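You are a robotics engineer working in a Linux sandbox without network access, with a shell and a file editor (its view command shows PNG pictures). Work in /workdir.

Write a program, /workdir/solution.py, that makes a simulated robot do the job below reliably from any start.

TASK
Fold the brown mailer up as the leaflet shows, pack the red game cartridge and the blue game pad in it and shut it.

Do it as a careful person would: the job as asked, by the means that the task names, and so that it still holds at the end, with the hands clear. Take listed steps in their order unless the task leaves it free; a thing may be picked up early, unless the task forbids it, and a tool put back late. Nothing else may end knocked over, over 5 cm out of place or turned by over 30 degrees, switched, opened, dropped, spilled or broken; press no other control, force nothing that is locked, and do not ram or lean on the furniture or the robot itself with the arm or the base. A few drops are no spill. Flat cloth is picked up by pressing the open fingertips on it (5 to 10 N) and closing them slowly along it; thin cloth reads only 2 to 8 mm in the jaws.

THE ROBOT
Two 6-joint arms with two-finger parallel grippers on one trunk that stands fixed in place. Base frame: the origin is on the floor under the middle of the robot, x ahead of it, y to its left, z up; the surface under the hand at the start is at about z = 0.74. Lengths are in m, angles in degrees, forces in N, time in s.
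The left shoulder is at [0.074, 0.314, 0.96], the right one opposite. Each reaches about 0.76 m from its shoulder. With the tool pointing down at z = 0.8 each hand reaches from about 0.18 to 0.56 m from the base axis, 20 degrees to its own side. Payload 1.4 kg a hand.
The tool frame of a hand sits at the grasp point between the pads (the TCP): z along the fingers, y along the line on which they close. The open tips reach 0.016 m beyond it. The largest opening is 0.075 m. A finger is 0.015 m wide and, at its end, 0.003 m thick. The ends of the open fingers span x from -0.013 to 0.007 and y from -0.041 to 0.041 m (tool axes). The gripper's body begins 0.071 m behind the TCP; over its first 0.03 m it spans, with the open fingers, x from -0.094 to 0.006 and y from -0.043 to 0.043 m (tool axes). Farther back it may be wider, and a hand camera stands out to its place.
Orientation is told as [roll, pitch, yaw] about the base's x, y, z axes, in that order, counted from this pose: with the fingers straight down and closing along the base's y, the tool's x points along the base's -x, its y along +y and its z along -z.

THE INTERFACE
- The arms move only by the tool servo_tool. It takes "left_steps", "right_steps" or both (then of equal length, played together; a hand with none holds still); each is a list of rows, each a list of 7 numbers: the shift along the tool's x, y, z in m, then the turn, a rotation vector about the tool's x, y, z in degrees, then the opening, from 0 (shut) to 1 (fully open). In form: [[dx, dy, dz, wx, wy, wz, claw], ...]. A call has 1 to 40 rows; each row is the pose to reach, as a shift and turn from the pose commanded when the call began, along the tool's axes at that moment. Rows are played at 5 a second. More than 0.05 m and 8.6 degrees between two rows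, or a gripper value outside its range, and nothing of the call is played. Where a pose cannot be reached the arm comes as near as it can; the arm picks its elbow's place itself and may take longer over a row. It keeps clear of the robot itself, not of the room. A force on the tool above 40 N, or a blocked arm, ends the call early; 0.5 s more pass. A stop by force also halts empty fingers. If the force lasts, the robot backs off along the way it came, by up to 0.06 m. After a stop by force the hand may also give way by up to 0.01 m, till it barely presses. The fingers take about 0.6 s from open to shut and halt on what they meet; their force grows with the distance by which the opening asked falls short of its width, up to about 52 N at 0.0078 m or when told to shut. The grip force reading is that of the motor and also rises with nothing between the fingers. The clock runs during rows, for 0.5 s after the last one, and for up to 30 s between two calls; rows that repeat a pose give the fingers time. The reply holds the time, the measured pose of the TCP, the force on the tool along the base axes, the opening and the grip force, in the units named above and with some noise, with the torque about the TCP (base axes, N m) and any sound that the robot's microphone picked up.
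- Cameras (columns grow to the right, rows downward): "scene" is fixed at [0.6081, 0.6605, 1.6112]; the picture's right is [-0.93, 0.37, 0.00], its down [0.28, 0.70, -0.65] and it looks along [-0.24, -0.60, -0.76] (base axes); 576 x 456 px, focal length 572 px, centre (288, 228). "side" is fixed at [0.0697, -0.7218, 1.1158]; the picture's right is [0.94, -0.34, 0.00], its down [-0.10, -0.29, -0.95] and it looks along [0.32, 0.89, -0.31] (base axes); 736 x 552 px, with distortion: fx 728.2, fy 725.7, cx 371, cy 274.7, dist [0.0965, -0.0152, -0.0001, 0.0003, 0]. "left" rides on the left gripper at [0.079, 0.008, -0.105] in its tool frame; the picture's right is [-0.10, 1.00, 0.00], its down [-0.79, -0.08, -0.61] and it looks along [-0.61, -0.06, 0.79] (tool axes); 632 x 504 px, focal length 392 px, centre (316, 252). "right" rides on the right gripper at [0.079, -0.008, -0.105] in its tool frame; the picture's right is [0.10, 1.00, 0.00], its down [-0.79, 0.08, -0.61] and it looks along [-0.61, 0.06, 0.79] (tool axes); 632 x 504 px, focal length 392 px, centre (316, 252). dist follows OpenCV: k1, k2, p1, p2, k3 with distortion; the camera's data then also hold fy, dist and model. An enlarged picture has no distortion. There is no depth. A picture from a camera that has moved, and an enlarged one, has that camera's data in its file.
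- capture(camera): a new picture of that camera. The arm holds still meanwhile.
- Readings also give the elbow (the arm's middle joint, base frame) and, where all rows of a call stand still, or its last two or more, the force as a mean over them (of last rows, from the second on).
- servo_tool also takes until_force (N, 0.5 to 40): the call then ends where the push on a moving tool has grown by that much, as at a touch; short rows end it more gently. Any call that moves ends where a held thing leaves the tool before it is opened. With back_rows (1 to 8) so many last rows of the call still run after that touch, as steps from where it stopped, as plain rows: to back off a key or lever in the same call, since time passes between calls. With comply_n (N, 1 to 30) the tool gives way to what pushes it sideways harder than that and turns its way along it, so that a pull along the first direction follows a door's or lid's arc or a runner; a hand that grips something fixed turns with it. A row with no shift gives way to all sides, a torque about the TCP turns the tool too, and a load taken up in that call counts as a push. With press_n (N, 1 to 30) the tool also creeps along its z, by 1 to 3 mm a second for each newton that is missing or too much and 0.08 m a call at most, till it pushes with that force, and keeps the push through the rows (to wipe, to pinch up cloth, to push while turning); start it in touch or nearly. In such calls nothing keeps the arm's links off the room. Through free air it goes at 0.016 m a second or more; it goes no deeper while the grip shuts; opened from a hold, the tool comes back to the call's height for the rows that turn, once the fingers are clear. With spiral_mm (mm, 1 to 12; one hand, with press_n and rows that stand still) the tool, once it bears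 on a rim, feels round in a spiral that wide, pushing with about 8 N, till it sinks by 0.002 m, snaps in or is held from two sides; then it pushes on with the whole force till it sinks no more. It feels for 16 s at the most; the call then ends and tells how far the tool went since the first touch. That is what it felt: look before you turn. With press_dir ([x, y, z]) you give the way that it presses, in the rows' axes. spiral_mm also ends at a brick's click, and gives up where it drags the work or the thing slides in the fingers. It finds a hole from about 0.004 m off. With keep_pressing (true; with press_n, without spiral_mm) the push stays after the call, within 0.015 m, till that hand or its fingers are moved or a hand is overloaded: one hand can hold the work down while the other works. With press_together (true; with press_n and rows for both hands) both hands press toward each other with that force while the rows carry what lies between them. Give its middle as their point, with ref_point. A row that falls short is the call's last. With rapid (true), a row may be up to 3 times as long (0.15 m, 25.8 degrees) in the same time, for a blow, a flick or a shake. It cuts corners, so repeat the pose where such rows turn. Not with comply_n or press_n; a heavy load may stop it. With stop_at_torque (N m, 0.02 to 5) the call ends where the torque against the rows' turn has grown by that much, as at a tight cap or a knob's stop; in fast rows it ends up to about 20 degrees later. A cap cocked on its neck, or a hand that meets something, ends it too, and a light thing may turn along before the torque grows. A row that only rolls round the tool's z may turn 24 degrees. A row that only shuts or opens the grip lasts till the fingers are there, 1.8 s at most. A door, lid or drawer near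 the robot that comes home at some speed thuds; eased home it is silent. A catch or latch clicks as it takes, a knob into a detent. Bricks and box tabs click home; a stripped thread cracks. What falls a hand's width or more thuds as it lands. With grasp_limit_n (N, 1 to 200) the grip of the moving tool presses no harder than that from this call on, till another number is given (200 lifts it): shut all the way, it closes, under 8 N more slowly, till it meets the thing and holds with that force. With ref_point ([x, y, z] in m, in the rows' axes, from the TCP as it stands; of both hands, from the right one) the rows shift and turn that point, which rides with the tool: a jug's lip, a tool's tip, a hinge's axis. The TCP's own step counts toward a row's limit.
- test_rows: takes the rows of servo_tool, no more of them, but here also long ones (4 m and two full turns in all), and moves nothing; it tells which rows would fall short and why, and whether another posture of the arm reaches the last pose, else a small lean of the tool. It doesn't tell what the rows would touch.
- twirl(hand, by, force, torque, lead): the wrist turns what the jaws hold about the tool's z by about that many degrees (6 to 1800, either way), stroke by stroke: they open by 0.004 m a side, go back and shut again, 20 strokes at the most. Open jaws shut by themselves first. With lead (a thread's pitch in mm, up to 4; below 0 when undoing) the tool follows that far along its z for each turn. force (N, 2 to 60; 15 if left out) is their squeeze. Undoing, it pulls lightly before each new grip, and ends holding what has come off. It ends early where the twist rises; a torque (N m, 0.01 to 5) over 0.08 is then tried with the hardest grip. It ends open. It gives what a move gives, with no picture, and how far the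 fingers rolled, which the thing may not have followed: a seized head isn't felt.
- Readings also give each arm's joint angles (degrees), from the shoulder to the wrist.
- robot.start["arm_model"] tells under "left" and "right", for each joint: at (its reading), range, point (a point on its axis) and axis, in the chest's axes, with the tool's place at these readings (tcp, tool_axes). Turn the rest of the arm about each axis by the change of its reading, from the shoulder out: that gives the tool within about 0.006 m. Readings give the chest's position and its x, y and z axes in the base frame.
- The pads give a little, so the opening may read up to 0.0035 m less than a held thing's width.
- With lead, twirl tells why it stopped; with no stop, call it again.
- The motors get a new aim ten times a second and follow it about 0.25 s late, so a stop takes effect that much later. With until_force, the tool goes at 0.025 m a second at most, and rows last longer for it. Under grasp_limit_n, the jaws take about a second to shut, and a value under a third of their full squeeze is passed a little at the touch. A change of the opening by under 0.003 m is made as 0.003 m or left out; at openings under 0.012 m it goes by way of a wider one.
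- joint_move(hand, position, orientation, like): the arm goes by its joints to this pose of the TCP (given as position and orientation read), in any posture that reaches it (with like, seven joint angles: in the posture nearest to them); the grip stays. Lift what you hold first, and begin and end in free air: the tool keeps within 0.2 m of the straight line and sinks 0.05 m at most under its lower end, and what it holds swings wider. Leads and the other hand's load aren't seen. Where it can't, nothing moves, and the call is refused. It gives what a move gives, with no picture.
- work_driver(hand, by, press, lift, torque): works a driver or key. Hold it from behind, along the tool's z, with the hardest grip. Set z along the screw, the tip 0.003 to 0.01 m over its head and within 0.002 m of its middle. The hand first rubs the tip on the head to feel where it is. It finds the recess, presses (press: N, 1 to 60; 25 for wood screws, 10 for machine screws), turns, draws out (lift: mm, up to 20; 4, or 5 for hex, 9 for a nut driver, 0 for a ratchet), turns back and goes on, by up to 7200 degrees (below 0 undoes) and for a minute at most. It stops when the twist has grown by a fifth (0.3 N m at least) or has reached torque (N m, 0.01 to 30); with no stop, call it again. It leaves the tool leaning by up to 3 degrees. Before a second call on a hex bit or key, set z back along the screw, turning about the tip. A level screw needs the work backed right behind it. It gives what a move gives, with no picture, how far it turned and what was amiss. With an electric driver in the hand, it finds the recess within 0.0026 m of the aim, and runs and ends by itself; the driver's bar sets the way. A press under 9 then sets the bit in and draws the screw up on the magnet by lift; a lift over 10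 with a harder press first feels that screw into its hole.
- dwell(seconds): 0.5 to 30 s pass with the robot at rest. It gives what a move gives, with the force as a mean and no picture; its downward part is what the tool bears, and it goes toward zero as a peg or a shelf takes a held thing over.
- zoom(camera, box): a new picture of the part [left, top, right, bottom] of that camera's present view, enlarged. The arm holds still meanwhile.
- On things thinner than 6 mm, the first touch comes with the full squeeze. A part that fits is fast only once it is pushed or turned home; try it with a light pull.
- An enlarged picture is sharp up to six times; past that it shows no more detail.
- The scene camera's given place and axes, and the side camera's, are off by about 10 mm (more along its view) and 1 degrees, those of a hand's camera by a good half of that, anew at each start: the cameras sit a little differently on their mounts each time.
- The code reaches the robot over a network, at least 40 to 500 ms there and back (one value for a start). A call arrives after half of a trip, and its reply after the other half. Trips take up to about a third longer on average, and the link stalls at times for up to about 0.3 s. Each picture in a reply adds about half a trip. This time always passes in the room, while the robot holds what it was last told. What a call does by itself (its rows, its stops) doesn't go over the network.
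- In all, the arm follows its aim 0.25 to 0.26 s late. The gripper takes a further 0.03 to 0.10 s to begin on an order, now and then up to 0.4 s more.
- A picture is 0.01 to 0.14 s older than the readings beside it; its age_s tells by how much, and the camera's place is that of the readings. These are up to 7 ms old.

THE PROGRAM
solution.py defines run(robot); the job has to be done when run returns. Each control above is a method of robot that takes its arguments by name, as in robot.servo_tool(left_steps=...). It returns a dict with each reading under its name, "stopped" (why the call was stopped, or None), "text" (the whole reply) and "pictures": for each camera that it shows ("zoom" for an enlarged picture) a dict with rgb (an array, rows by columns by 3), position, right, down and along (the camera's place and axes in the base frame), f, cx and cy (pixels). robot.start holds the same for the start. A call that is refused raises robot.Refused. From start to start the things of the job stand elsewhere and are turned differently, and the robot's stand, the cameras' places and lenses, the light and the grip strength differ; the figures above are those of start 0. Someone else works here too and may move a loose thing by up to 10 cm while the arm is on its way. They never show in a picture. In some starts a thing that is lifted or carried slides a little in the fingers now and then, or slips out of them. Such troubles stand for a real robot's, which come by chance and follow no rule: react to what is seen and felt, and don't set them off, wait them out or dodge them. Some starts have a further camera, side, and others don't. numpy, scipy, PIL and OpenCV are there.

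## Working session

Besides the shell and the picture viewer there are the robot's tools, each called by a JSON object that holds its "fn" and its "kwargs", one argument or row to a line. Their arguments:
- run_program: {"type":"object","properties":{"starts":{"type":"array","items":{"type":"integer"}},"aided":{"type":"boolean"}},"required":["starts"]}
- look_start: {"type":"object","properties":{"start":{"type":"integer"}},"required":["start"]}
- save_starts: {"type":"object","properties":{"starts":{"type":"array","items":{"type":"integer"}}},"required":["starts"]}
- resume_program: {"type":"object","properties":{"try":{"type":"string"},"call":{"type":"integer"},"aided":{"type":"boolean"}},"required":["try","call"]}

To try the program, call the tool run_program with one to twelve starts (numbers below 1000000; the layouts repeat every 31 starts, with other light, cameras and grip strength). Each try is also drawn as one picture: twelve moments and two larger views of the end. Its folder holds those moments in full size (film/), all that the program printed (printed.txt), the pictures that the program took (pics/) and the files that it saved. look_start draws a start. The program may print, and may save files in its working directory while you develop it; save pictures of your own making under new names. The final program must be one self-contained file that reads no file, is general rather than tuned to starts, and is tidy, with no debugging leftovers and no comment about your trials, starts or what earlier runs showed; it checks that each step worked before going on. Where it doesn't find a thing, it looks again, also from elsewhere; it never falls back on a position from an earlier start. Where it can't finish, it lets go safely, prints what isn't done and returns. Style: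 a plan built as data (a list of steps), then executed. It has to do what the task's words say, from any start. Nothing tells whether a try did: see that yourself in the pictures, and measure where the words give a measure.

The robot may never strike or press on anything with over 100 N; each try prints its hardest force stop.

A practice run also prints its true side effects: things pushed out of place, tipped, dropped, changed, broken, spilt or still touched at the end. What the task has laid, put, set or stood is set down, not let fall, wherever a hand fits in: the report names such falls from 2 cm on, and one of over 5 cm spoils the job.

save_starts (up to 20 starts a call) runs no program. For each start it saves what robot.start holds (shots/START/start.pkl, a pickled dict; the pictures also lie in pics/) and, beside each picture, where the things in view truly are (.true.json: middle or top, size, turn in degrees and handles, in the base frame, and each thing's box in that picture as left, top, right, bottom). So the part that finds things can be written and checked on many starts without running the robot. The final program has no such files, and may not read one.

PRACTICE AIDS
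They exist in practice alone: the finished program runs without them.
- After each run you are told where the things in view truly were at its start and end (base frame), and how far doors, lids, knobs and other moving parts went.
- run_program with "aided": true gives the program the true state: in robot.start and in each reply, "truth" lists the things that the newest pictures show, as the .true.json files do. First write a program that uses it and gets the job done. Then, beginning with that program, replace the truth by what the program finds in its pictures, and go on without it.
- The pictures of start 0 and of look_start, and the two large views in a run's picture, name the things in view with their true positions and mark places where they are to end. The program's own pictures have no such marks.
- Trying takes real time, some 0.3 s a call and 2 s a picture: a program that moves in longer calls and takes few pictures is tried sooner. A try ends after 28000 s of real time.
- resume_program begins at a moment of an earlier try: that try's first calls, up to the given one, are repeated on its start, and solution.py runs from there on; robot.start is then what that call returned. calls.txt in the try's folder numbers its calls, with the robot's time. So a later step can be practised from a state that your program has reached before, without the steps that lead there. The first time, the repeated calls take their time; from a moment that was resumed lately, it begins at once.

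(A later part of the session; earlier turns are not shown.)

{"fn": "resume_program", "kwargs": {
  "try": "076_start191",
  "call": 221,
  "aided": true
}}

```text
start 191: the program ran to its end; ended at 482 s after 0 calls; force stops 0; side effects: none; picture: runs/080_start191/film.png
truly, at the start (base frame, m): brown mailer middle [0.294, -0.028, 0.741], turned -103.0 degrees; red game cartridge middle [0.41, 0.248, 0.748], turned -61.0 degrees; brown mailer inside top [0.298, -0.029, 0.743], turned -103.0 degrees; blue game pad middle [0.48, -0.279, 0.748], turned -91.0 degrees; brown mailer left outer wall middle [0.319, 0.082, 0.741], turned to -0.0 degrees (shut 90.0, open 0.0); brown mailer right back ear middle [0.346, -0.144, 0.741], turned to 0.0 degrees (shut 90.0, open 0.0); brown mailer left wall top middle [0.327, 0.113, 0.741], turned to -0.0 degrees (shut 90.0, open 0.0); brown mailer left inner wall middle [0.334, 0.144, 0.741], turned to -0.0 degrees (shut 90.0, open 0.0); brown mailer right lid wing middle [0.424, -0.153, 0.741], turned to 0.0 degrees (shut 90.0, open 0.0); brown mailer left front ear middle [0.242, 0.088, 0.741], turned to -0.0 degrees (shut 90.0, open 0.0); brown mailer left back ear middle [0.391, 0.054, 0.741], turned to 0.0 degrees (shut 90.0, open 0.0); brown mailer right wall top middle [0.262, -0.169, 0.741], turned to -0.0 degrees (shut 90.0, open 0.0); brown mailer right inner wall middle [0.255, -0.2, 0.741], turned to -0.0 degrees (shut 90.0, open 0.0); brown mailer right outer wall middle [0.269, -0.138, 0.741], turned to -0.0 degrees (shut 90.0, open 0.0); brown mailer front wall middle [0.219, -0.011, 0.741], turned to 0.0 degrees (shut 90.0, open 0.0); brown mailer back wall middle [0.371, -0.045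, 0.741], turned to -0.0 degrees (shut 90.0, open 0.0)
truly, at the end (base frame, m): brown mailer middle [0.407, 0.024, 0.741], turned -82.0 degrees; red game cartridge middle [0.448, 0.361, 0.748], turned -87.0 degrees; brown mailer inside top [0.411, 0.025, 0.743], turned -82.0 degrees; blue game pad middle [0.489, -0.331, 0.748], turned -86.0 degrees; brown mailer left lid wing middle [0.474, 0.127, 0.842], turned to 0.1 degrees (shut 90.0, open 0.0); brown mailer left front ear middle [0.336, 0.115, 0.769], turned to -26.0 degrees (shut 90.0, open 0.0); brown mailer lid middle [0.487, 0.035, 0.842], turned to -0.5 degrees (shut 90.0, open 0.0); brown mailer tuck flap middle [0.496, 0.036, 0.912], turned to 30.2 degrees (shut 90.0, open 0.0); brown mailer left back ear middle [0.45, 0.132, 0.768], turned to -1.0 degrees (shut 90.0, open 0.0); brown mailer left outer wall middle [0.392, 0.136, 0.742], turned to 0.6 degrees (shut 90.0, open 0.0); brown mailer front wall middle [0.359, 0.018, 0.77], turned to 90.9 degrees (shut 90.0, open 0.0); brown mailer left wall top middle [0.387, 0.168, 0.742], turned to 1.2 degrees (shut 90.0, open 0.0); brown mailer back wall middle [0.464, 0.032, 0.769], turned to 72.5 degrees (shut 90.0, open 0.0); brown mailer left inner wall middle [0.383, 0.199, 0.743], turned to -0.0 degrees (shut 90.0, open 0.0); brown mailer right lid wing middle [0.499, -0.057, 0.842], turned to 0.7 degrees (shut 90.0, open 0.0); brown mailer right front ear middle [0.363, -0.082, 0.769], turned to -26.0 degrees (shut 90.0, open 0.0)
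truly, parts that move: brown mailer left outer wall turns from 90 (shut) to 0 (open) degrees: -0 at the start, -0 to 8.4 on the way, 0.6 at the end; brown mailer right back ear turns from 90 (shut) to 0 (open) degrees: 0 at the start, 0 to 0.6 on the way, 0.6 at the end; brown mailer left wall top turns from 90 (shut) to 0 (open) degrees: -0 at the start, -0 to 1.7 on the way, 1.2 at the end; brown mailer left inner wall turns from 90 (shut) to 0 (open) degrees: -0 at the start, -0 to -0 on the way, -0 at the end; brown mailer right lid wing turns from 90 (shut) to 0 (open) degrees: 0 at the start, 0 to 0.7 on the way, 0.7 at the end; brown mailer left front ear turns from 90 (shut) to 0 (open) degrees: -0 at the start, -50.3 to -0 on the way, -26 at the end; brown mailer left back ear turns from 90 (shut) to 0 (open) degrees: 0 at the start, -11.1 to 0.1 on the way, -1 at the end; brown mailer right wall top turns from 90 (shut) to 0 (open) degrees: -0 at the start, -0 to -0 on the way, -0 at the end
{'left_position': [0.3917, 0.1093, 0.8744], 'left_orientation': [32.1, -10.7, -100.8], 'left_contact_force': [-0.6, -0.1, 0.0], 'left_opening': 0.075, 'left_gripper_force': 0.2, 'right_position': [0.3252, -0.3136, 0.9291], 'right_orientation': [1.3, -4.9, 1.3], 'right_contact_force': [1.0, 0.5, 0.2], 'right_opening': 0.075, 'right_gripper_force': 0.1, 'chest position': [-0.0, -0.0001, 0.9601]}
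```

{"fn": "resume_program", "kwargs": {
  "try": "076_start191",
  "call": 240,
  "aided": true
}}

```text
start 191: the program ran to its end; ended at 517 s after 0 calls; force stops 0; side effects: post box front is still touched; post box left front ear is still touched; picture: runs/081_start191/film.png
truly, at the start (base frame, m): brown mailer middle [0.294, -0.028, 0.741], turned -103.0 degrees; red game cartridge middle [0.41, 0.248, 0.748], turned -61.0 degrees; brown mailer inside top [0.298, -0.029, 0.743], turned -103.0 degrees; blue game pad middle [0.48, -0.279, 0.748], turned -91.0 degrees; brown mailer left outer wall middle [0.319, 0.082, 0.741], turned to -0.0 degrees (shut 90.0, open 0.0); brown mailer right back ear middle [0.346, -0.144, 0.741], turned to 0.0 degrees (shut 90.0, open 0.0); brown mailer left wall top middle [0.327, 0.113, 0.741], turned to -0.0 degrees (shut 90.0, open 0.0); brown mailer left inner wall middle [0.334, 0.144, 0.741], turned to -0.0 degrees (shut 90.0, open 0.0); brown mailer right lid wing middle [0.424, -0.153, 0.741], turned to 0.0 degrees (shut 90.0, open 0.0); brown mailer left front ear middle [0.242, 0.088, 0.741], turned to -0.0 degrees (shut 90.0, open 0.0); brown mailer left back ear middle [0.391, 0.054, 0.741], turned to 0.0 degrees (shut 90.0, open 0.0); brown mailer right wall top middle [0.262, -0.169, 0.741], turned to -0.0 degrees (shut 90.0, open 0.0); brown mailer right inner wall middle [0.255, -0.2, 0.741], turned to -0.0 degrees (shut 90.0, open 0.0); brown mailer right outer wall middle [0.269, -0.138, 0.741], turned to -0.0 degrees (shut 90.0, open 0.0); brown mailer front wall middle [0.219, -0.011, 0.741], turned to 0.0 degrees (shut 90.0, open 0.0); brown mailer back wall middle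 [0.371, -0.045, 0.741], turned to -0.0 degrees (shut 90.0, open 0.0)
truly, at the end (base frame, m): brown mailer middle [0.407, 0.024, 0.742], turned -82.0 degrees; red game cartridge middle [0.448, 0.361, 0.748], turned -87.0 degrees; brown mailer inside top [0.411, 0.024, 0.743], turned -82.0 degrees; blue game pad middle [0.489, -0.331, 0.748], turned -86.0 degrees; brown mailer left front ear middle [0.341, 0.116, 0.769], turned to -9.1 degrees (shut 90.0, open 0.0); brown mailer front wall middle [0.359, 0.017, 0.77], turned to 89.6 degrees (shut 90.0, open 0.0); brown mailer left outer wall middle [0.391, 0.135, 0.742], turned to 0.6 degrees (shut 90.0, open 0.0); brown mailer right lid wing middle [0.502, -0.056, 0.842], turned to 0.7 degrees (shut 90.0, open 0.0); brown mailer left wall top middle [0.387, 0.167, 0.742], turned to 1.2 degrees (shut 90.0, open 0.0); brown mailer left back ear middle [0.45, 0.132, 0.768], turned to -1.0 degrees (shut 90.0, open 0.0); brown mailer right front ear middle [0.391, -0.066, 0.769], turned to 71.9 degrees (shut 90.0, open 0.0); brown mailer right back ear middle [0.479, -0.068, 0.768], turned to 0.5 degrees (shut 90.0, open 0.0); brown mailer left inner wall middle [0.382, 0.198, 0.743], turned to -0.0 degrees (shut 90.0, open 0.0); brown mailer right wall top middle [0.428, -0.12, 0.742], turned to -0.0 degrees (shut 90.0, open 0.0); brown mailer right outer wall middle [0.424, -0.088, 0.742], turned to 0.0 degrees (shut 90.0, open 0.0); brown mailer right inner wall middle [0.433, -0.151, 0.742], turned to -0.0 degrees (shut 90.0, open 0.0)
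truly, parts that move: brown mailer left outer wall turns from 90 (shut) to 0 (open) degrees: -0 at the start, -0 to 0.6 on the way, 0.6 at the end; brown mailer right back ear turns from 90 (shut) to 0 (open) degrees: 0 at the start, 0 to 0.6 on the way, 0.5 at the end; brown mailer left wall top turns from 90 (shut) to 0 (open) degrees: -0 at the start, -0 to 1.2 on the way, 1.2 at the end; brown mailer left inner wall turns from 90 (shut) to 0 (open) degrees: -0 at the start, -0 to -0 on the way, -0 at the end; brown mailer right lid wing turns from 90 (shut) to 0 (open) degrees: 0 at the start, 0 to 0.7 on the way, 0.7 at the end; brown mailer left front ear turns from 90 (shut) to 0 (open) degrees: -0 at the start, -26 to -0 on the way, -9.1 at the end; brown mailer left back ear turns from 90 (shut) to 0 (open) degrees: 0 at the start, -1 to 0 on the way, -1 at the end; brown mailer right wall top turns from 90 (shut) to 0 (open) degrees: -0 at the start, -0 to -0 on the way, -0 at the end
{'left_position': [0.3499, 0.0939, 0.7832], 'left_orientation': [-1.8, -34.4, -79.1], 'left_contact_force': [-0.5, 0.3, 9.5], 'left_opening': 0.0026, 'left_gripper_force': 54.7, 'right_position': [0.4289, -0.1054, 0.8724], 'right_orientation': [-3.1, -25.0, 120.7], 'right_contact_force': [0.2, 0.4, 0.2], 'right_opening': 0.075, 'right_gripper_force': 0.1, 'chest position': [-0.0001, -0.0001, 0.9601]}
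```

{"fn": "resume_program", "kwargs": {
  "try": "076_start191",
  "call": 247,
  "aided": true
}}

```text
start 191: the program ran to its end; ended at 542 s after 0 calls; force stops 0; side effects: none; picture: runs/082_start191/film.png
truly, at the start (base frame, m): brown mailer middle [0.294, -0.028, 0.741], turned -103.0 degrees; red game cartridge middle [0.41, 0.248, 0.748], turned -61.0 degrees; brown mailer inside top [0.298, -0.029, 0.743], turned -103.0 degrees; blue game pad middle [0.48, -0.279, 0.748], turned -91.0 degrees; brown mailer left outer wall middle [0.319, 0.082, 0.741], turned to -0.0 degrees (shut 90.0, open 0.0); brown mailer right back ear middle [0.346, -0.144, 0.741], turned to 0.0 degrees (shut 90.0, open 0.0); brown mailer left wall top middle [0.327, 0.113, 0.741], turned to -0.0 degrees (shut 90.0, open 0.0); brown mailer left inner wall middle [0.334, 0.144, 0.741], turned to -0.0 degrees (shut 90.0, open 0.0); brown mailer right lid wing middle [0.424, -0.153, 0.741], turned to 0.0 degrees (shut 90.0, open 0.0); brown mailer left front ear middle [0.242, 0.088, 0.741], turned to -0.0 degrees (shut 90.0, open 0.0); brown mailer left back ear middle [0.391, 0.054, 0.741], turned to 0.0 degrees (shut 90.0, open 0.0); brown mailer right wall top middle [0.262, -0.169, 0.741], turned to -0.0 degrees (shut 90.0, open 0.0); brown mailer right inner wall middle [0.255, -0.2, 0.741], turned to -0.0 degrees (shut 90.0, open 0.0); brown mailer right outer wall middle [0.269, -0.138, 0.741], turned to -0.0 degrees (shut 90.0, open 0.0); brown mailer front wall middle [0.219, -0.011, 0.741], turned to 0.0 degrees (shut 90.0, open 0.0); brown mailer back wall middle [0.371, -0.045, 0.741], turned to -0.0 degrees (shut 90.0, open 0.0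)
truly, at the end (base frame, m): brown mailer middle [0.408, 0.024, 0.741], turned -82.0 degrees; red game cartridge middle [0.448, 0.361, 0.748], turned -87.0 degrees; brown mailer inside top [0.412, 0.024, 0.743], turned -82.0 degrees; blue game pad middle [0.489, -0.331, 0.748], turned -86.0 degrees; brown mailer left lid wing middle [0.476, 0.128, 0.841], turned to 0.1 degrees (shut 90.0, open 0.0); brown mailer left back ear middle [0.45, 0.132, 0.767], turned to -1.0 degrees (shut 90.0, open 0.0); brown mailer lid middle [0.49, 0.036, 0.841], turned to -0.5 degrees (shut 90.0, open 0.0); brown mailer left outer wall middle [0.391, 0.135, 0.742], turned to 0.6 degrees (shut 90.0, open 0.0); brown mailer left wall top middle [0.387, 0.167, 0.742], turned to 1.2 degrees (shut 90.0, open 0.0); brown mailer back wall middle [0.465, 0.032, 0.769], turned to 71.5 degrees (shut 90.0, open 0.0); brown mailer left inner wall middle [0.382, 0.198, 0.743], turned to -0.0 degrees (shut 90.0, open 0.0); brown mailer tuck flap middle [0.5, 0.037, 0.911], turned to 30.2 degrees (shut 90.0, open 0.0); brown mailer left front ear middle [0.338, 0.115, 0.769], turned to -18.0 degrees (shut 90.0, open 0.0); brown mailer front wall middle [0.359, 0.017, 0.77], turned to 89.6 degrees (shut 90.0, open 0.0); brown mailer right lid wing middle [0.503, -0.056, 0.841], turned to 0.7 degrees (shut 90.0, open 0.0); brown mailer right back ear middle [0.479, -0.068, 0.768], turned to 0.5 degrees (shut 90.0, open 0.0)
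truly, parts that move: brown mailer left outer wall turns from 90 (shut) to 0 (open) degrees: -0 at the start, -0 to 0.6 on the way, 0.6 at the end; brown mailer right back ear turns from 90 (shut) to 0 (open) degrees: 0 at the start, 0 to 0.5 on the way, 0.5 at the end; brown mailer left wall top turns from 90 (shut) to 0 (open) degrees: -0 at the start, -0 to 1.2 on the way, 1.2 at the end; brown mailer left inner wall turns from 90 (shut) to 0 (open) degrees: -0 at the start, -0 to -0 on the way, -0 at the end; brown mailer right lid wing turns from 90 (shut) to 0 (open) degrees: 0 at the start, 0 to 0.7 on the way, 0.7 at the end; brown mailer left front ear turns from 90 (shut) to 0 (open) degrees: -0 at the start, -18 to -0 on the way, -18 at the end; brown mailer left back ear turns from 90 (shut) to 0 (open) degrees: 0 at the start, -1 to 0 on the way, -1 at the end; brown mailer right wall top turns from 90 (shut) to 0 (open) degrees: -0 at the start, -0 to -0 on the way, -0 at the end
{'left_position': [0.4716, 0.1401, 0.8157], 'left_orientation': [30.2, 39.6, 119.9], 'left_contact_force': [-0.6, -0.1, -0.1], 'left_opening': 0.0236, 'left_gripper_force': 0.2, 'right_position': [0.3256, -0.3128, 0.9291], 'right_orientation': [1.4, -5.4, 1.4], 'right_contact_force': [1.1, 0.5, 0.2], 'right_opening': 0.075, 'right_gripper_force': 0.1, 'chest position': [-0.0, -0.0001, 0.9601]}
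```

{"fn": "resume_program", "kwargs": {
  "try": "076_start191",
  "call": 271,
  "aided": true
}}

```text
start 191: the program ran to its end; ended at 584 s after 0 calls; force stops 0; side effects: post box back is still touched; post box left dust is still touched; post box left back ear is still touched; picture: runs/083_start191/film.png
truly, at the start (base frame, m): brown mailer middle [0.294, -0.028, 0.741], turned -103.0 degrees; red game cartridge middle [0.41, 0.248, 0.748], turned -61.0 degrees; brown mailer inside top [0.298, -0.029, 0.743], turned -103.0 degrees; blue game pad middle [0.48, -0.279, 0.748], turned -91.0 degrees; brown mailer left outer wall middle [0.319, 0.082, 0.741], turned to -0.0 degrees (shut 90.0, open 0.0); brown mailer right back ear middle [0.346, -0.144, 0.741], turned to 0.0 degrees (shut 90.0, open 0.0); brown mailer left wall top middle [0.327, 0.113, 0.741], turned to -0.0 degrees (shut 90.0, open 0.0); brown mailer left inner wall middle [0.334, 0.144, 0.741], turned to -0.0 degrees (shut 90.0, open 0.0); brown mailer right lid wing middle [0.424, -0.153, 0.741], turned to 0.0 degrees (shut 90.0, open 0.0); brown mailer left front ear middle [0.242, 0.088, 0.741], turned to -0.0 degrees (shut 90.0, open 0.0); brown mailer left back ear middle [0.391, 0.054, 0.741], turned to 0.0 degrees (shut 90.0, open 0.0); brown mailer right wall top middle [0.262, -0.169, 0.741], turned to -0.0 degrees (shut 90.0, open 0.0); brown mailer right inner wall middle [0.255, -0.2, 0.741], turned to -0.0 degrees (shut 90.0, open 0.0); brown mailer right outer wall middle [0.269, -0.138, 0.741], turned to -0.0 degrees (shut 90.0, open 0.0); brown mailer front wall middle [0.219, -0.011, 0.741], turned to 0.0 degrees (shut 90.0, open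 0.0); brown mailer back wall middle [0.371, -0.045, 0.741], turned to -0.0 degrees (shut 90.0, open 0.0)
truly, at the end (base frame, m): brown mailer middle [0.406, 0.025, 0.742], turned -81.0 degrees; red game cartridge middle [0.448, 0.361, 0.748], turned -87.0 degrees; brown mailer inside top [0.41, 0.026, 0.743], turned -81.0 degrees; blue game pad middle [0.489, -0.331, 0.748], turned -86.0 degrees; brown mailer left back ear middle [0.441, 0.133, 0.769], turned to 0.3 degrees (shut 90.0, open 0.0); brown mailer left lid wing middle [0.445, 0.125, 0.847], turned to 0.7 degrees (shut 90.0, open 0.0); brown mailer left outer wall middle [0.39, 0.137, 0.742], turned to 0.5 degrees (shut 90.0, open 0.0); brown mailer right inner wall middle [0.433, -0.149, 0.742], turned to -0.0 degrees (shut 90.0, open 0.0); brown mailer back wall middle [0.456, 0.033, 0.771], turned to 87.8 degrees (shut 90.0, open 0.0); brown mailer lid middle [0.459, 0.033, 0.847], turned to -0.3 degrees (shut 90.0, open 0.0); brown mailer left wall top middle [0.385, 0.169, 0.742], turned to 1.1 degrees (shut 90.0, open 0.0); brown mailer left front ear middle [0.336, 0.116, 0.769], turned to -18.0 degrees (shut 90.0, open 0.0); brown mailer right wall top middle [0.428, -0.118, 0.742], turned to -0.0 degrees (shut 90.0, open 0.0); brown mailer left inner wall middle [0.38, 0.2, 0.743], turned to -0.0 degrees (shut 90.0, open 0.0); brown mailer front wall middle [0.358, 0.018, 0.77], turned to 89.5 degrees (shut 90.0, open 0.0); brown mailer tuck flap middle [0.449, 0.032, 0.917], turned to 30.2 degrees (shut 90.0, open 0.0)
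truly, parts that move: brown mailer left outer wall turns from 90 (shut) to 0 (open) degrees: -0 at the start, -0 to 0.6 on the way, 0.5 at the end; brown mailer right back ear turns from 90 (shut) to 0 (open) degrees: 0 at the start, 0 to 142 on the way, 82.1 at the end; brown mailer left wall top turns from 90 (shut) to 0 (open) degrees: -0 at the start, -0 to 1.2 on the way, 1.1 at the end; brown mailer left inner wall turns from 90 (shut) to 0 (open) degrees: -0 at the start, -0 to -0 on the way, -0 at the end; brown mailer right lid wing turns from 90 (shut) to 0 (open) degrees: 0 at the start, 0 to 0.7 on the way, 0.6 at the end; brown mailer left front ear turns from 90 (shut) to 0 (open) degrees: -0 at the start, -18 to -0 on the way, -18 at the end; brown mailer left back ear turns from 90 (shut) to 0 (open) degrees: 0 at the start, -1 to 1.1 on the way, 0.3 at the end; brown mailer right wall top turns from 90 (shut) to 0 (open) degrees: -0 at the start, -0 to -0 on the way, -0 at the end
{'left_position': [0.4491, 0.1111, 0.7878], 'left_orientation': [7.5, 43.3, 105.1], 'left_contact_force': [-0.2, -0.1, 8.0], 'left_opening': 0.0024, 'left_gripper_force': 54.7, 'right_position': [0.4229, -0.2276, 0.7822], 'right_orientation': [55.5, -3.9, 6.9], 'right_contact_force': [0.8, 0.6, 0.3], 'right_opening': 0.0, 'right_gripper_force': 41.9, 'chest position': [-0.0001, -0.0001, 0.9601]}
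```

{"fn": "resume_program", "kwargs": {
  "try": "076_start191",
  "call": 277,
  "aided": true
}}

```text
start 191: the program ran to its end; ended at 600 s after 0 calls; force stops 0; side effects: post box back is still touched; post box left dust is still touched; post box left back ear is still touched; post box right inner is still touched; picture: runs/084_start191/film.png
truly, at the start (base frame, m): brown mailer middle [0.294, -0.028, 0.741], turned -103.0 degrees; red game cartridge middle [0.41, 0.248, 0.748], turned -61.0 degrees; brown mailer inside top [0.298, -0.029, 0.743], turned -103.0 degrees; blue game pad middle [0.48, -0.279, 0.748], turned -91.0 degrees; brown mailer left outer wall middle [0.319, 0.082, 0.741], turned to -0.0 degrees (shut 90.0, open 0.0); brown mailer right back ear middle [0.346, -0.144, 0.741], turned to 0.0 degrees (shut 90.0, open 0.0); brown mailer left wall top middle [0.327, 0.113, 0.741], turned to -0.0 degrees (shut 90.0, open 0.0); brown mailer left inner wall middle [0.334, 0.144, 0.741], turned to -0.0 degrees (shut 90.0, open 0.0); brown mailer right lid wing middle [0.424, -0.153, 0.741], turned to 0.0 degrees (shut 90.0, open 0.0); brown mailer left front ear middle [0.242, 0.088, 0.741], turned to -0.0 degrees (shut 90.0, open 0.0); brown mailer left back ear middle [0.391, 0.054, 0.741], turned to 0.0 degrees (shut 90.0, open 0.0); brown mailer right wall top middle [0.262, -0.169, 0.741], turned to -0.0 degrees (shut 90.0, open 0.0); brown mailer right inner wall middle [0.255, -0.2, 0.741], turned to -0.0 degrees (shut 90.0, open 0.0); brown mailer right outer wall middle [0.269, -0.138, 0.741], turned to -0.0 degrees (shut 90.0, open 0.0); brown mailer front wall middle [0.219, -0.011, 0.741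], turned to 0.0 degrees (shut 90.0, open 0.0); brown mailer back wall middle [0.371, -0.045, 0.741], turned to -0.0 degrees (shut 90.0, open 0.0)
truly, at the end (base frame, m): brown mailer middle [0.407, 0.026, 0.742], turned -82.0 degrees; red game cartridge middle [0.448, 0.361, 0.748], turned -87.0 degrees; brown mailer inside top [0.411, 0.026, 0.743], turned -82.0 degrees; blue game pad middle [0.489, -0.331, 0.748], turned -86.0 degrees; brown mailer right inner wall middle [0.418, -0.053, 0.834], turned to 5.5 degrees (shut 90.0, open 0.0); brown mailer left back ear middle [0.441, 0.133, 0.769], turned to 0.6 degrees (shut 90.0, open 0.0); brown mailer left lid wing middle [0.446, 0.126, 0.847], turned to 0.8 degrees (shut 90.0, open 0.0); brown mailer right wall top middle [0.419, -0.058, 0.803], turned to 6.3 degrees (shut 90.0, open 0.0); brown mailer right lid wing middle [0.474, -0.058, 0.847], turned to 0.6 degrees (shut 90.0, open 0.0); brown mailer right front ear middle [0.386, -0.059, 0.773], turned to 88.9 degrees (shut 90.0, open 0.0); brown mailer left outer wall middle [0.39, 0.137, 0.742], turned to 1.0 degrees (shut 90.0, open 0.0); brown mailer back wall middle [0.457, 0.033, 0.771], turned to 87.4 degrees (shut 90.0, open 0.0); brown mailer right outer wall middle [0.419, -0.058, 0.771], turned to 88.2 degrees (shut 90.0, open 0.0); brown mailer lid middle [0.46, 0.034, 0.847], turned to -0.3 degrees (shut 90.0, open 0.0); brown mailer right back ear middle [0.447, -0.049, 0.77], turned to 89.2 degrees (shut 90.0, open 0.0); brown mailer left wall top middle [0.386, 0.169, 0.743], turned to 1.3 degrees (shut 90.0, open 0.0)
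truly, parts that move: brown mailer left outer wall turns from 90 (shut) to 0 (open) degrees: -0 at the start, -0 to 3.1 on the way, 1 at the end; brown mailer right back ear turns from 90 (shut) to 0 (open) degrees: 0 at the start, 0 to 89.2 on the way, 89.2 at the end; brown mailer left wall top turns from 90 (shut) to 0 (open) degrees: -0 at the start, -0 to 6.3 on the way, 1.3 at the end; brown mailer left inner wall turns from 90 (shut) to 0 (open) degrees: -0 at the start, -0 to 0.6 on the way, 0.6 at the end; brown mailer right lid wing turns from 90 (shut) to 0 (open) degrees: 0 at the start, 0 to 0.6 on the way, 0.6 at the end; brown mailer left front ear turns from 90 (shut) to 0 (open) degrees: -0 at the start, -18 to -0 on the way, -18 at the end; brown mailer left back ear turns from 90 (shut) to 0 (open) degrees: 0 at the start, 0 to 0.6 on the way, 0.6 at the end; brown mailer right wall top turns from 90 (shut) to 0 (open) degrees: -0 at the start, -0 to 9.8 on the way, 6.3 at the end
{'left_position': [0.4497, 0.1112, 0.7876], 'left_orientation': [8.0, 43.6, 105.6], 'left_contact_force': [0.5, 0.0, 8.5], 'left_opening': 0.0024, 'left_gripper_force': 53.7, 'right_position': [0.3871, -0.0532, 0.8771], 'right_orientation': [33.5, -37.6, -11.4], 'right_contact_force': [-1.0, -0.1, -1.1], 'right_opening': 0.0, 'right_gripper_force': 41.9, 'chest position': [-0.0001, -0.0001, 0.9601]}
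```

```bash
cd /workdir; for f in runs/062*/log.txt runs/077*/log.txt; do echo "$f $(grep -E "^== (9|10|11|13|14) " $f | sed -E 's/^== ([0-9]+) /\1 /' | awk '{s=$1":"; for(i=1;i<=NF;i++) if($i ~ /^[RL](fro|bac)ear$/) s=s" "$i" "$(i+1); print s}' | tr '\n' '|')"; done | cut -c1-330; awk '/^== 9 /{p=1} /^== 10 /{print; exit} p' runs/077_start191/log.txt | cut -c1-200;  awk '/^== 9 /{p=1} /^== 10 /{print; exit} p' runs/062_start114/log.txt | cut -c1-200
```

```text
runs/062_start104/log.txt 
runs/062_start114/log.txt 9: Rfroear -22? Lfroear -22|10: Rfroear 84 Lfroear -12|11: Rfroear 84 Rbacear 86 Lfroear -18|13: Rfroear 90 Rbacear 90 Lfroear 87|14: Rfroear 90 Rbacear 90 Lbacear 81 Lfroear 87|
runs/062_start117/log.txt 9: Rfroear -23 Lfroear -24|10: Rfroear 88 Lfroear -9|11: Rbacear 83 Rfroear 88 Lfroear -17|13: Rbacear 89 Rfroear 89 Lfroear 86|14: Rbacear 90 Lbacear 86 Rfroear 90 Lfroear 86|
runs/062_start120/log.txt 9: Rfroear -24 Lfroear -24|10: Rfroear 85 Lfroear -9|11: Rfroear 85 Lfroear -17? Rbacear 86|13: Rfroear 89 Lfroear 86 Rbacear 89|14: Rfroear 90 Lfroear 86 Rbacear 90 Lbacear 79|
runs/062_start124/log.txt 9: Rfroear -24 Lfroear -24|10: Rfroear 90 Lfroear -8|11: Rfroear 90 Rbacear 82 Lfroear -16|13: Rfroear 89 Rbacear 89 Lfroear 83|14: Rfroear 89 Rbacear 89 Lfroear 83 Lbacear 84|
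runs/062_start125/log.txt 9: Lfroear -24 Rfroear -24?|10: Lfroear -16 Rfroear 88|11: Lfroear -18 Rbacear 81 Rfroear 88|13: Lfroear 89 Rbacear 89 Rfroear 89|14: Lbacear 84 Lfroear 89 Rbacear 89 Rfroear 89|
runs/062_start126/log.txt 9: Rfroear -24? Lfroear -24|10: Rfroear 87 Lfroear -8|11: Rfroear 86 Lfroear -17 Rbacear 79|13: Rfroear 90 Lfroear 84 Rbacear 89|14: Rfroear 90 Lfroear 84 Rbacear 90 Lbacear 86|
runs/062_start128/log.txt 9: Rfroear -24? Lfroear -24|10: Rfroear 84 Lfroear -8|11: Rbacear 77 Rfroear 84 Lfroear -17|13: Rbacear 89 Rfroear 89 Lfroear 81|14: Lbacear 79 Rbacear 89 Rfroear 89 Lfroear 81|
runs/062_start135/log.txt 9: Rfroear -24 Lfroear -23|10: Rfroear 86 Lfroear -8|11: Rfroear 86 Rbacear 85 Lfroear -16|13: Rfroear 89 Rbacear 89 Lfroear 89|14: Rfroear 89 Rbacear 89 Lbacear 84 Lfroear 89|
runs/062_start141/log.txt 9: Rfroear -24 Lfroear -24|10: Rfroear 89 Lfroear -9|11: Rbacear 81 Rfroear 89 Lfroear -18|13: Rbacear 89 Rfroear 89 Lfroear 87|14: Rbacear 89 Rfroear 89 Lbacear 81 Lfroear 87|
runs/062_start143/log.txt 9: Lfroear -24 Rfroear -24?|10: Lfroear -9 Rfroear 89|11: Lfroear -18? Rbacear 80 Rfroear 88|13: Lfroear 88 Rbacear 89 Rfroear 89|14: Lbacear 82 Lfroear 88 Rbacear 89 Rfroear 89|
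runs/062_start144/log.txt 9: Lfroear -24 Rfroear -24?|10: Lfroear -9 Rfroear 88|11: Lfroear -17 Rfroear 88 Rbacear 80|13: Lfroear 87 Rfroear 89 Rbacear 89|14: Lfroear 87 Lbacear 84 Rfroear 90 Rbacear 90|
runs/077_start191/log.txt 9: Lfroear -25 Rfroear -25|10: Lfroear -16 Rfroear 84|11: Rbacear 81 Lfroear -18 Rfroear 84|
runs/077_start192/log.txt 
runs/077_start197/log.txt 9: Rfroear -24 Lfroear -24|10: Rfroear 87 Lfroear -8|11: Rbacear 80 Rfroear 87 Lfroear -16?|13: Rbacear 90 Rfroear 90 Lfroear 87|14: Lbacear 89 Rbacear 90 Rfroear 90 Lfroear 87|
== 9 bend the back wall upright ck212 t=466 cpu=30 [404.  26. -84.] Lfroear -25 fro 91 bac 72 fla 30 Rfroear -25 
  see#215 l q0.97 d[-0.4 -1.2 -0.1] e[ -5.9 -22.8  -3.5]
  #219 holds op2.6 | Loutwal 0.7 Lfroear -11.4 Lbacear -1.4 fro 89.9 bac 71.4 x 403 y 26 yaw -84 til 0
  see#221 r q0.78 d[-1.  -1.3  0.6] e[ -5.8 -24.   -3. ] Rfroear -14>-10~1.5(-24.7)!
  shifted
  see#223 r q0.79 d[ 0.4 -0.8 -0.3] e[ -5.5 -24.8  -3.2] Rfroear -10>-10~1.4(-24.7)!
  #224 behind r42 b-29 y-2 Fr-1.7 Ft-0.4 op0.0 | Lfroear -10.2
  #225 sweep 11 r40 b29 y-3 Fr-1.6 Ft1.3 op0.0 | Rfroear 26.4
  #226 sweep 69 r37 b77 y-3 Fr-0.5 Ft1.1 op0.0 | Rfroear 25.2
  #227 sweep 117 r33 b125 y-3 Fr0.2 Ft0.4 op0.0 | 
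  #228 sweep 131 r31 b132 y-1 Fr0.3 Ft0.4 op0.0 | 
  #230 ear op0.0 | 
  see#232 r q0.98 d[ 1.2  0.  -0.1] e[ -4.3 -24.8  -3.3] Rfroear 84>26~0.7(25.2)
  see#234 r q0.95 d[-0.3 -0.1 -0. ] e[ -4.5 -24.9  -3.3] Rfroear 26>25~0.8(25.2)
fold the right front ear in: the right front ear stands at 25 degrees
  see#241 r q0.93 d[0.2 1.2 0.2] e[ -4.4 -23.7  -3.2] Rfroear 25>24~0.9(25.2)
  see#243 r q0.84 d[-0.5 -0.9 -0.1] e[ -4.8 -24.6  -3.2] Rfroear 24>25~0.7(25.2)
  see#248 l q0.96 d[-0.7  1.2  0.1] e[ -5.5 -23.4  -3.1]
  #251 holds op2.6 | Lfroear -15.9
  see#253 r q0.96 d[-1.7 -0.   0.2] e[ -7.2 -23.4  -2.9]
  #254 behind r40 b8 y-2 Fr-0.6 Ft0.3 op0.0 | 
  #255 sweep 46 r34 b51 y-2 Fr-0.4 Ft1.7 op0.0 | Rfroear 60.7 y 27
  #256 sweep 91 r34 b93 y-1 Fr-0.3 Ft1.6 op0.0 | Rfroear 102
  #257 sweep 131 r32 b132 y-2 Fr0.3 Ft1.5 op0.0 | Rfroear 144.3
  #259 ear op0.0 | Rfroear 83.5 y 26
  see#261 r q0.98 d[ 1.4 -0.1  0. ] e[ -5.8 -24.5  -2.9] Rfroear 84>85~1.1(83.5)
== 10 fold the right front ear in ck261 t=568 cpu=39 [403.  27. -84.] Lfroear -16 fro 89 bac 71 fla 30? Rfroear 84 
== 9 bend the back wall upright ck195 t=441 cpu=27 [397.  17. -82.] fla 35 Rfroear -22? fro 89 bac 72 Lfroear -22 
  see#200 l q0.98 d[ 0.3 -1.3 -0.1] e[  1.2 -19.3  -3. ]
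  #205 holds op2.6 | bac 71.6 Lbacear -1 Loutwal 0.6 Lfroear -13.3 x 397 yaw -82 til 0
  see#207 r q0.93 d[-0.5  1.3 -0.2] e[  0.8 -18.   -3.1]
  #208 behind r42 b-32 y-1 Fr-0.6 Ft-0.1 op0.0 | 
  #209 sweep 7 r35 b15 y-2 Fr-0.9 Ft1.5 op0.0 | Rfroear 28.4
  #210 sweep 55 r30 b51 y-1 Fr-0.2 Ft2.2 op0.0 | Rfroear 64.7 Lfroear -12.4 y 18
  #211 sweep 91 r38 b102 y-5 Fr-0.1 Ft1.6 op0.0 | Rfroear 112.5
  #212 sweep 131 r34 b132 y-3 Fr0.1 Ft1.5 op0.0 | Rfroear 145.8
  #214 ear op0.0 | Rfroear 84.5
  see#216 r q0.88 d[-0.3  0.4  0.1] e[  0.5 -18.6  -3. ] Rfroear 84>85~1.1(84.5)
== 10 fold the right front ear in ck216 t=481 cpu=30 [397.  18. -82.] fla 35? Rfroear 84 fro 90 bac 72? Lfroear -12 
```

{"fn": "resume_program", "kwargs": {
  "try": "076_start191",
  "call": 324,
  "aided": true
}}

```text
start 191: the program ran to its end; ended at 720 s after 0 calls; force stops 0; side effects: post box back is still touched; post box left dust is still touched; post box left back ear is still touched; picture: runs/085_start191/film.png
truly, at the start (base frame, m): brown mailer middle [0.294, -0.028, 0.741], turned -103.0 degrees; red game cartridge middle [0.41, 0.248, 0.748], turned -61.0 degrees; brown mailer inside top [0.298, -0.029, 0.743], turned -103.0 degrees; blue game pad middle [0.48, -0.279, 0.748], turned -91.0 degrees; brown mailer left outer wall middle [0.319, 0.082, 0.741], turned to -0.0 degrees (shut 90.0, open 0.0); brown mailer right back ear middle [0.346, -0.144, 0.741], turned to 0.0 degrees (shut 90.0, open 0.0); brown mailer left wall top middle [0.327, 0.113, 0.741], turned to -0.0 degrees (shut 90.0, open 0.0); brown mailer left inner wall middle [0.334, 0.144, 0.741], turned to -0.0 degrees (shut 90.0, open 0.0); brown mailer right lid wing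 middle [0.424, -0.153, 0.741], turned to 0.0 degrees (shut 90.0, open 0.0); brown mailer left front ear middle [0.242, 0.088, 0.741], turned to -0.0 degrees (shut 90.0, open 0.0); brown mailer left back ear middle [0.391, 0.054, 0.741], turned to 0.0 degrees (shut 90.0, open 0.0); brown mailer right wall top middle [0.262, -0.169, 0.741], turned to -0.0 degrees (shut 90.0, open 0.0); brown mailer right inner wall middle [0.255, -0.2, 0.741], turned to -0.0 degrees (shut 90.0, open 0.0); brown mailer right outer wall middle [0.269, -0.138, 0.741], turned to -0.0 degrees (shut 90.0, open 0.0); brown mailer front wall middle [0.219, -0.011, 0.741], turned to 0.0 degrees (shut 90.0, open 0.0); brown mailer back wall middle [0.371, -0.045, 0.741], turned to -0.0 degrees (shut 90.0, open 0.0)
truly, at the end (base frame, m): brown mailer middle [0.406, 0.025, 0.742], turned -82.0 degrees; red game cartridge middle [0.448, 0.361, 0.748], turned -87.0 degrees; brown mailer inside top [0.41, 0.025, 0.743], turned -82.0 degrees; blue game pad middle [0.489, -0.331, 0.748], turned -86.0 degrees; brown mailer left back ear middle [0.441, 0.132, 0.769], turned to 0.4 degrees (shut 90.0, open 0.0); brown mailer left lid wing middle [0.445, 0.124, 0.847], turned to 0.7 degrees (shut 90.0, open 0.0); brown mailer left outer wall middle [0.39, 0.136, 0.742], turned to 0.6 degrees (shut 90.0, open 0.0); brown mailer back wall middle [0.456, 0.032, 0.771], turned to 87.6 degrees (shut 90.0, open 0.0); brown mailer lid middle [0.459, 0.033, 0.847], turned to -0.2 degrees (shut 90.0, open 0.0); brown mailer right inner wall middle [0.42, -0.07, 0.803], turned to 68.4 degrees (shut 90.0, open 0.0); brown mailer right wall top middle [0.424, -0.096, 0.789], turned to 39.0 degrees (shut 90.0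, open 0.0); brown mailer left wall top middle [0.385, 0.168, 0.742], turned to 1.1 degrees (shut 90.0, open 0.0); brown mailer right front ear middle [0.386, -0.064, 0.772], turned to 77.7 degrees (shut 90.0, open 0.0); brown mailer left front ear middle [0.332, 0.115, 0.768], turned to -18.2 degrees (shut 90.0, open 0.0); brown mailer left inner wall middle [0.38, 0.199, 0.743], turned to 0.5 degrees (shut 90.0, open 0.0); brown mailer right outer wall middle [0.421, -0.077, 0.763], turned to 48.8 degrees (shut 90.0, open 0.0)
truly, parts that move: brown mailer left outer wall turns from 90 (shut) to 0 (open) degrees: -0 at the start, -0 to 0.9 on the way, 0.6 at the end; brown mailer right back ear turns from 90 (shut) to 0 (open) degrees: 0 at the start, 0 to 89.7 on the way, 83.7 at the end; brown mailer left wall top turns from 90 (shut) to 0 (open) degrees: -0 at the start, -0 to 1.3 on the way, 1.1 at the end; brown mailer left inner wall turns from 90 (shut) to 0 (open) degrees: -0 at the start, -0 to 0.5 on the way, 0.5 at the end; brown mailer right lid wing turns from 90 (shut) to 0 (open) degrees: 0 at the start, 0 to 0.6 on the way, 0.6 at the end; brown mailer left front ear turns from 90 (shut) to 0 (open) degrees: -0 at the start, -18.2 to -0 on the way, -18.2 at the end; brown mailer left back ear turns from 90 (shut) to 0 (open) degrees: 0 at the start, 0 to 0.7 on the way, 0.4 at the end; brown mailer right wall top turns from 90 (shut) to 0 (open) degrees: -0 at the start, -0 to 69.3 on the way, 39 at the end
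{'left_position': [0.4495, 0.1106, 0.7876], 'left_orientation': [7.7, 43.4, 105.2], 'left_contact_force': [-0.6, -0.1, 8.1], 'left_opening': 0.0024, 'left_gripper_force': 54.7, 'right_position': [0.3599, -0.1039, 0.8781], 'right_orientation': [5.8, -28.2, 23.8], 'right_contact_force': [0.6, 0.6, 0.0], 'right_opening': 0.0746, 'right_gripper_force': 0.1, 'chest position': [-0.0001, -0.0001, 0.9601]}
```

```bash
cd /workdir; sed -n 320,420p runs/076_start191/calls.txt | awk '{printf "%s:%s:%s ", $1,$2,substr($4,1,3)}'
```

```text
320:712.6:cap 321:716.5:ser 322:716.7:cap 323:719.1:ser 324:719.3:cap 325:723.4:ser 326:724.6:ser 327:726.3:ser 328:727.7:ser 329:737.0:ser 330:741.9:ser 331:742.1:cap 332:745.9:ser 333:746.1:cap 334:751.3:ser 335:751.5:cap 336:755.6:ser 337:755.9:cap 338:760.7:ser 339:764.6:ser 340:765.7:ser 341:766.0:cap 342:768.8:ser 343:770.8:ser 344:773.7:ser 345:774.7:ser 346:776.4:ser 347:777.8:ser 348:782.7:ser 349:782.9:cap 350:800.6:ser 351:803.8:ser 352:804.9:ser 353:806.1:ser 354:807.2:ser 355:807.5:cap 356:810.0:ser 357:811.2:ser 358:812.9:ser 359:815.3:ser 360:818.7:ser 361:819.0:cap 362:822.4:ser 363:822.6:cap 364:825.4:ser 365:825.6:cap 366:828.9:ser 367:829.2:cap 368:831.8:ser 369:833.9:ser 370:839.9:ser 371:841.0:ser 372:842.6:ser 373:843.7:ser 374:844.9:ser 375:848.3:ser 376:850.3:ser 377:854.6:ser 378:857.8:ser 379:860.5:ser 380:862.5:ser 381:864.3:ser 382:868.6:ser 383:871.8:ser 384:874.5:ser 385:876.0:ser 386:878.0:ser 387:880.2:ser 388:885.7:ser 389:888.9:ser 390:892.1:ser 391:893.7:ser 392:895.5:ser 393:899.8:ser 394:903.0:ser 395:905.7:ser 396:907.3:ser 397:909.2:ser 398:913.6:ser 399:916.7:ser 400:919.5:ser 401:921.5:ser 402:923.5:ser 403:927.1:ser 404:931.5:ser 405:934.6:ser 406:937.6:ser 407:939.1:ser 408:941.1:ser 409:942.8:ser 410:944.0:ser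 411:947.1:ser 412:949.3:ser 413:951.0:joi 414:954.5:ser 415:954.7:cap 416:960.1:ser 417:960.4:cap 418:968.1:ser 419:968.4:cap 420:972.9:ser 
```

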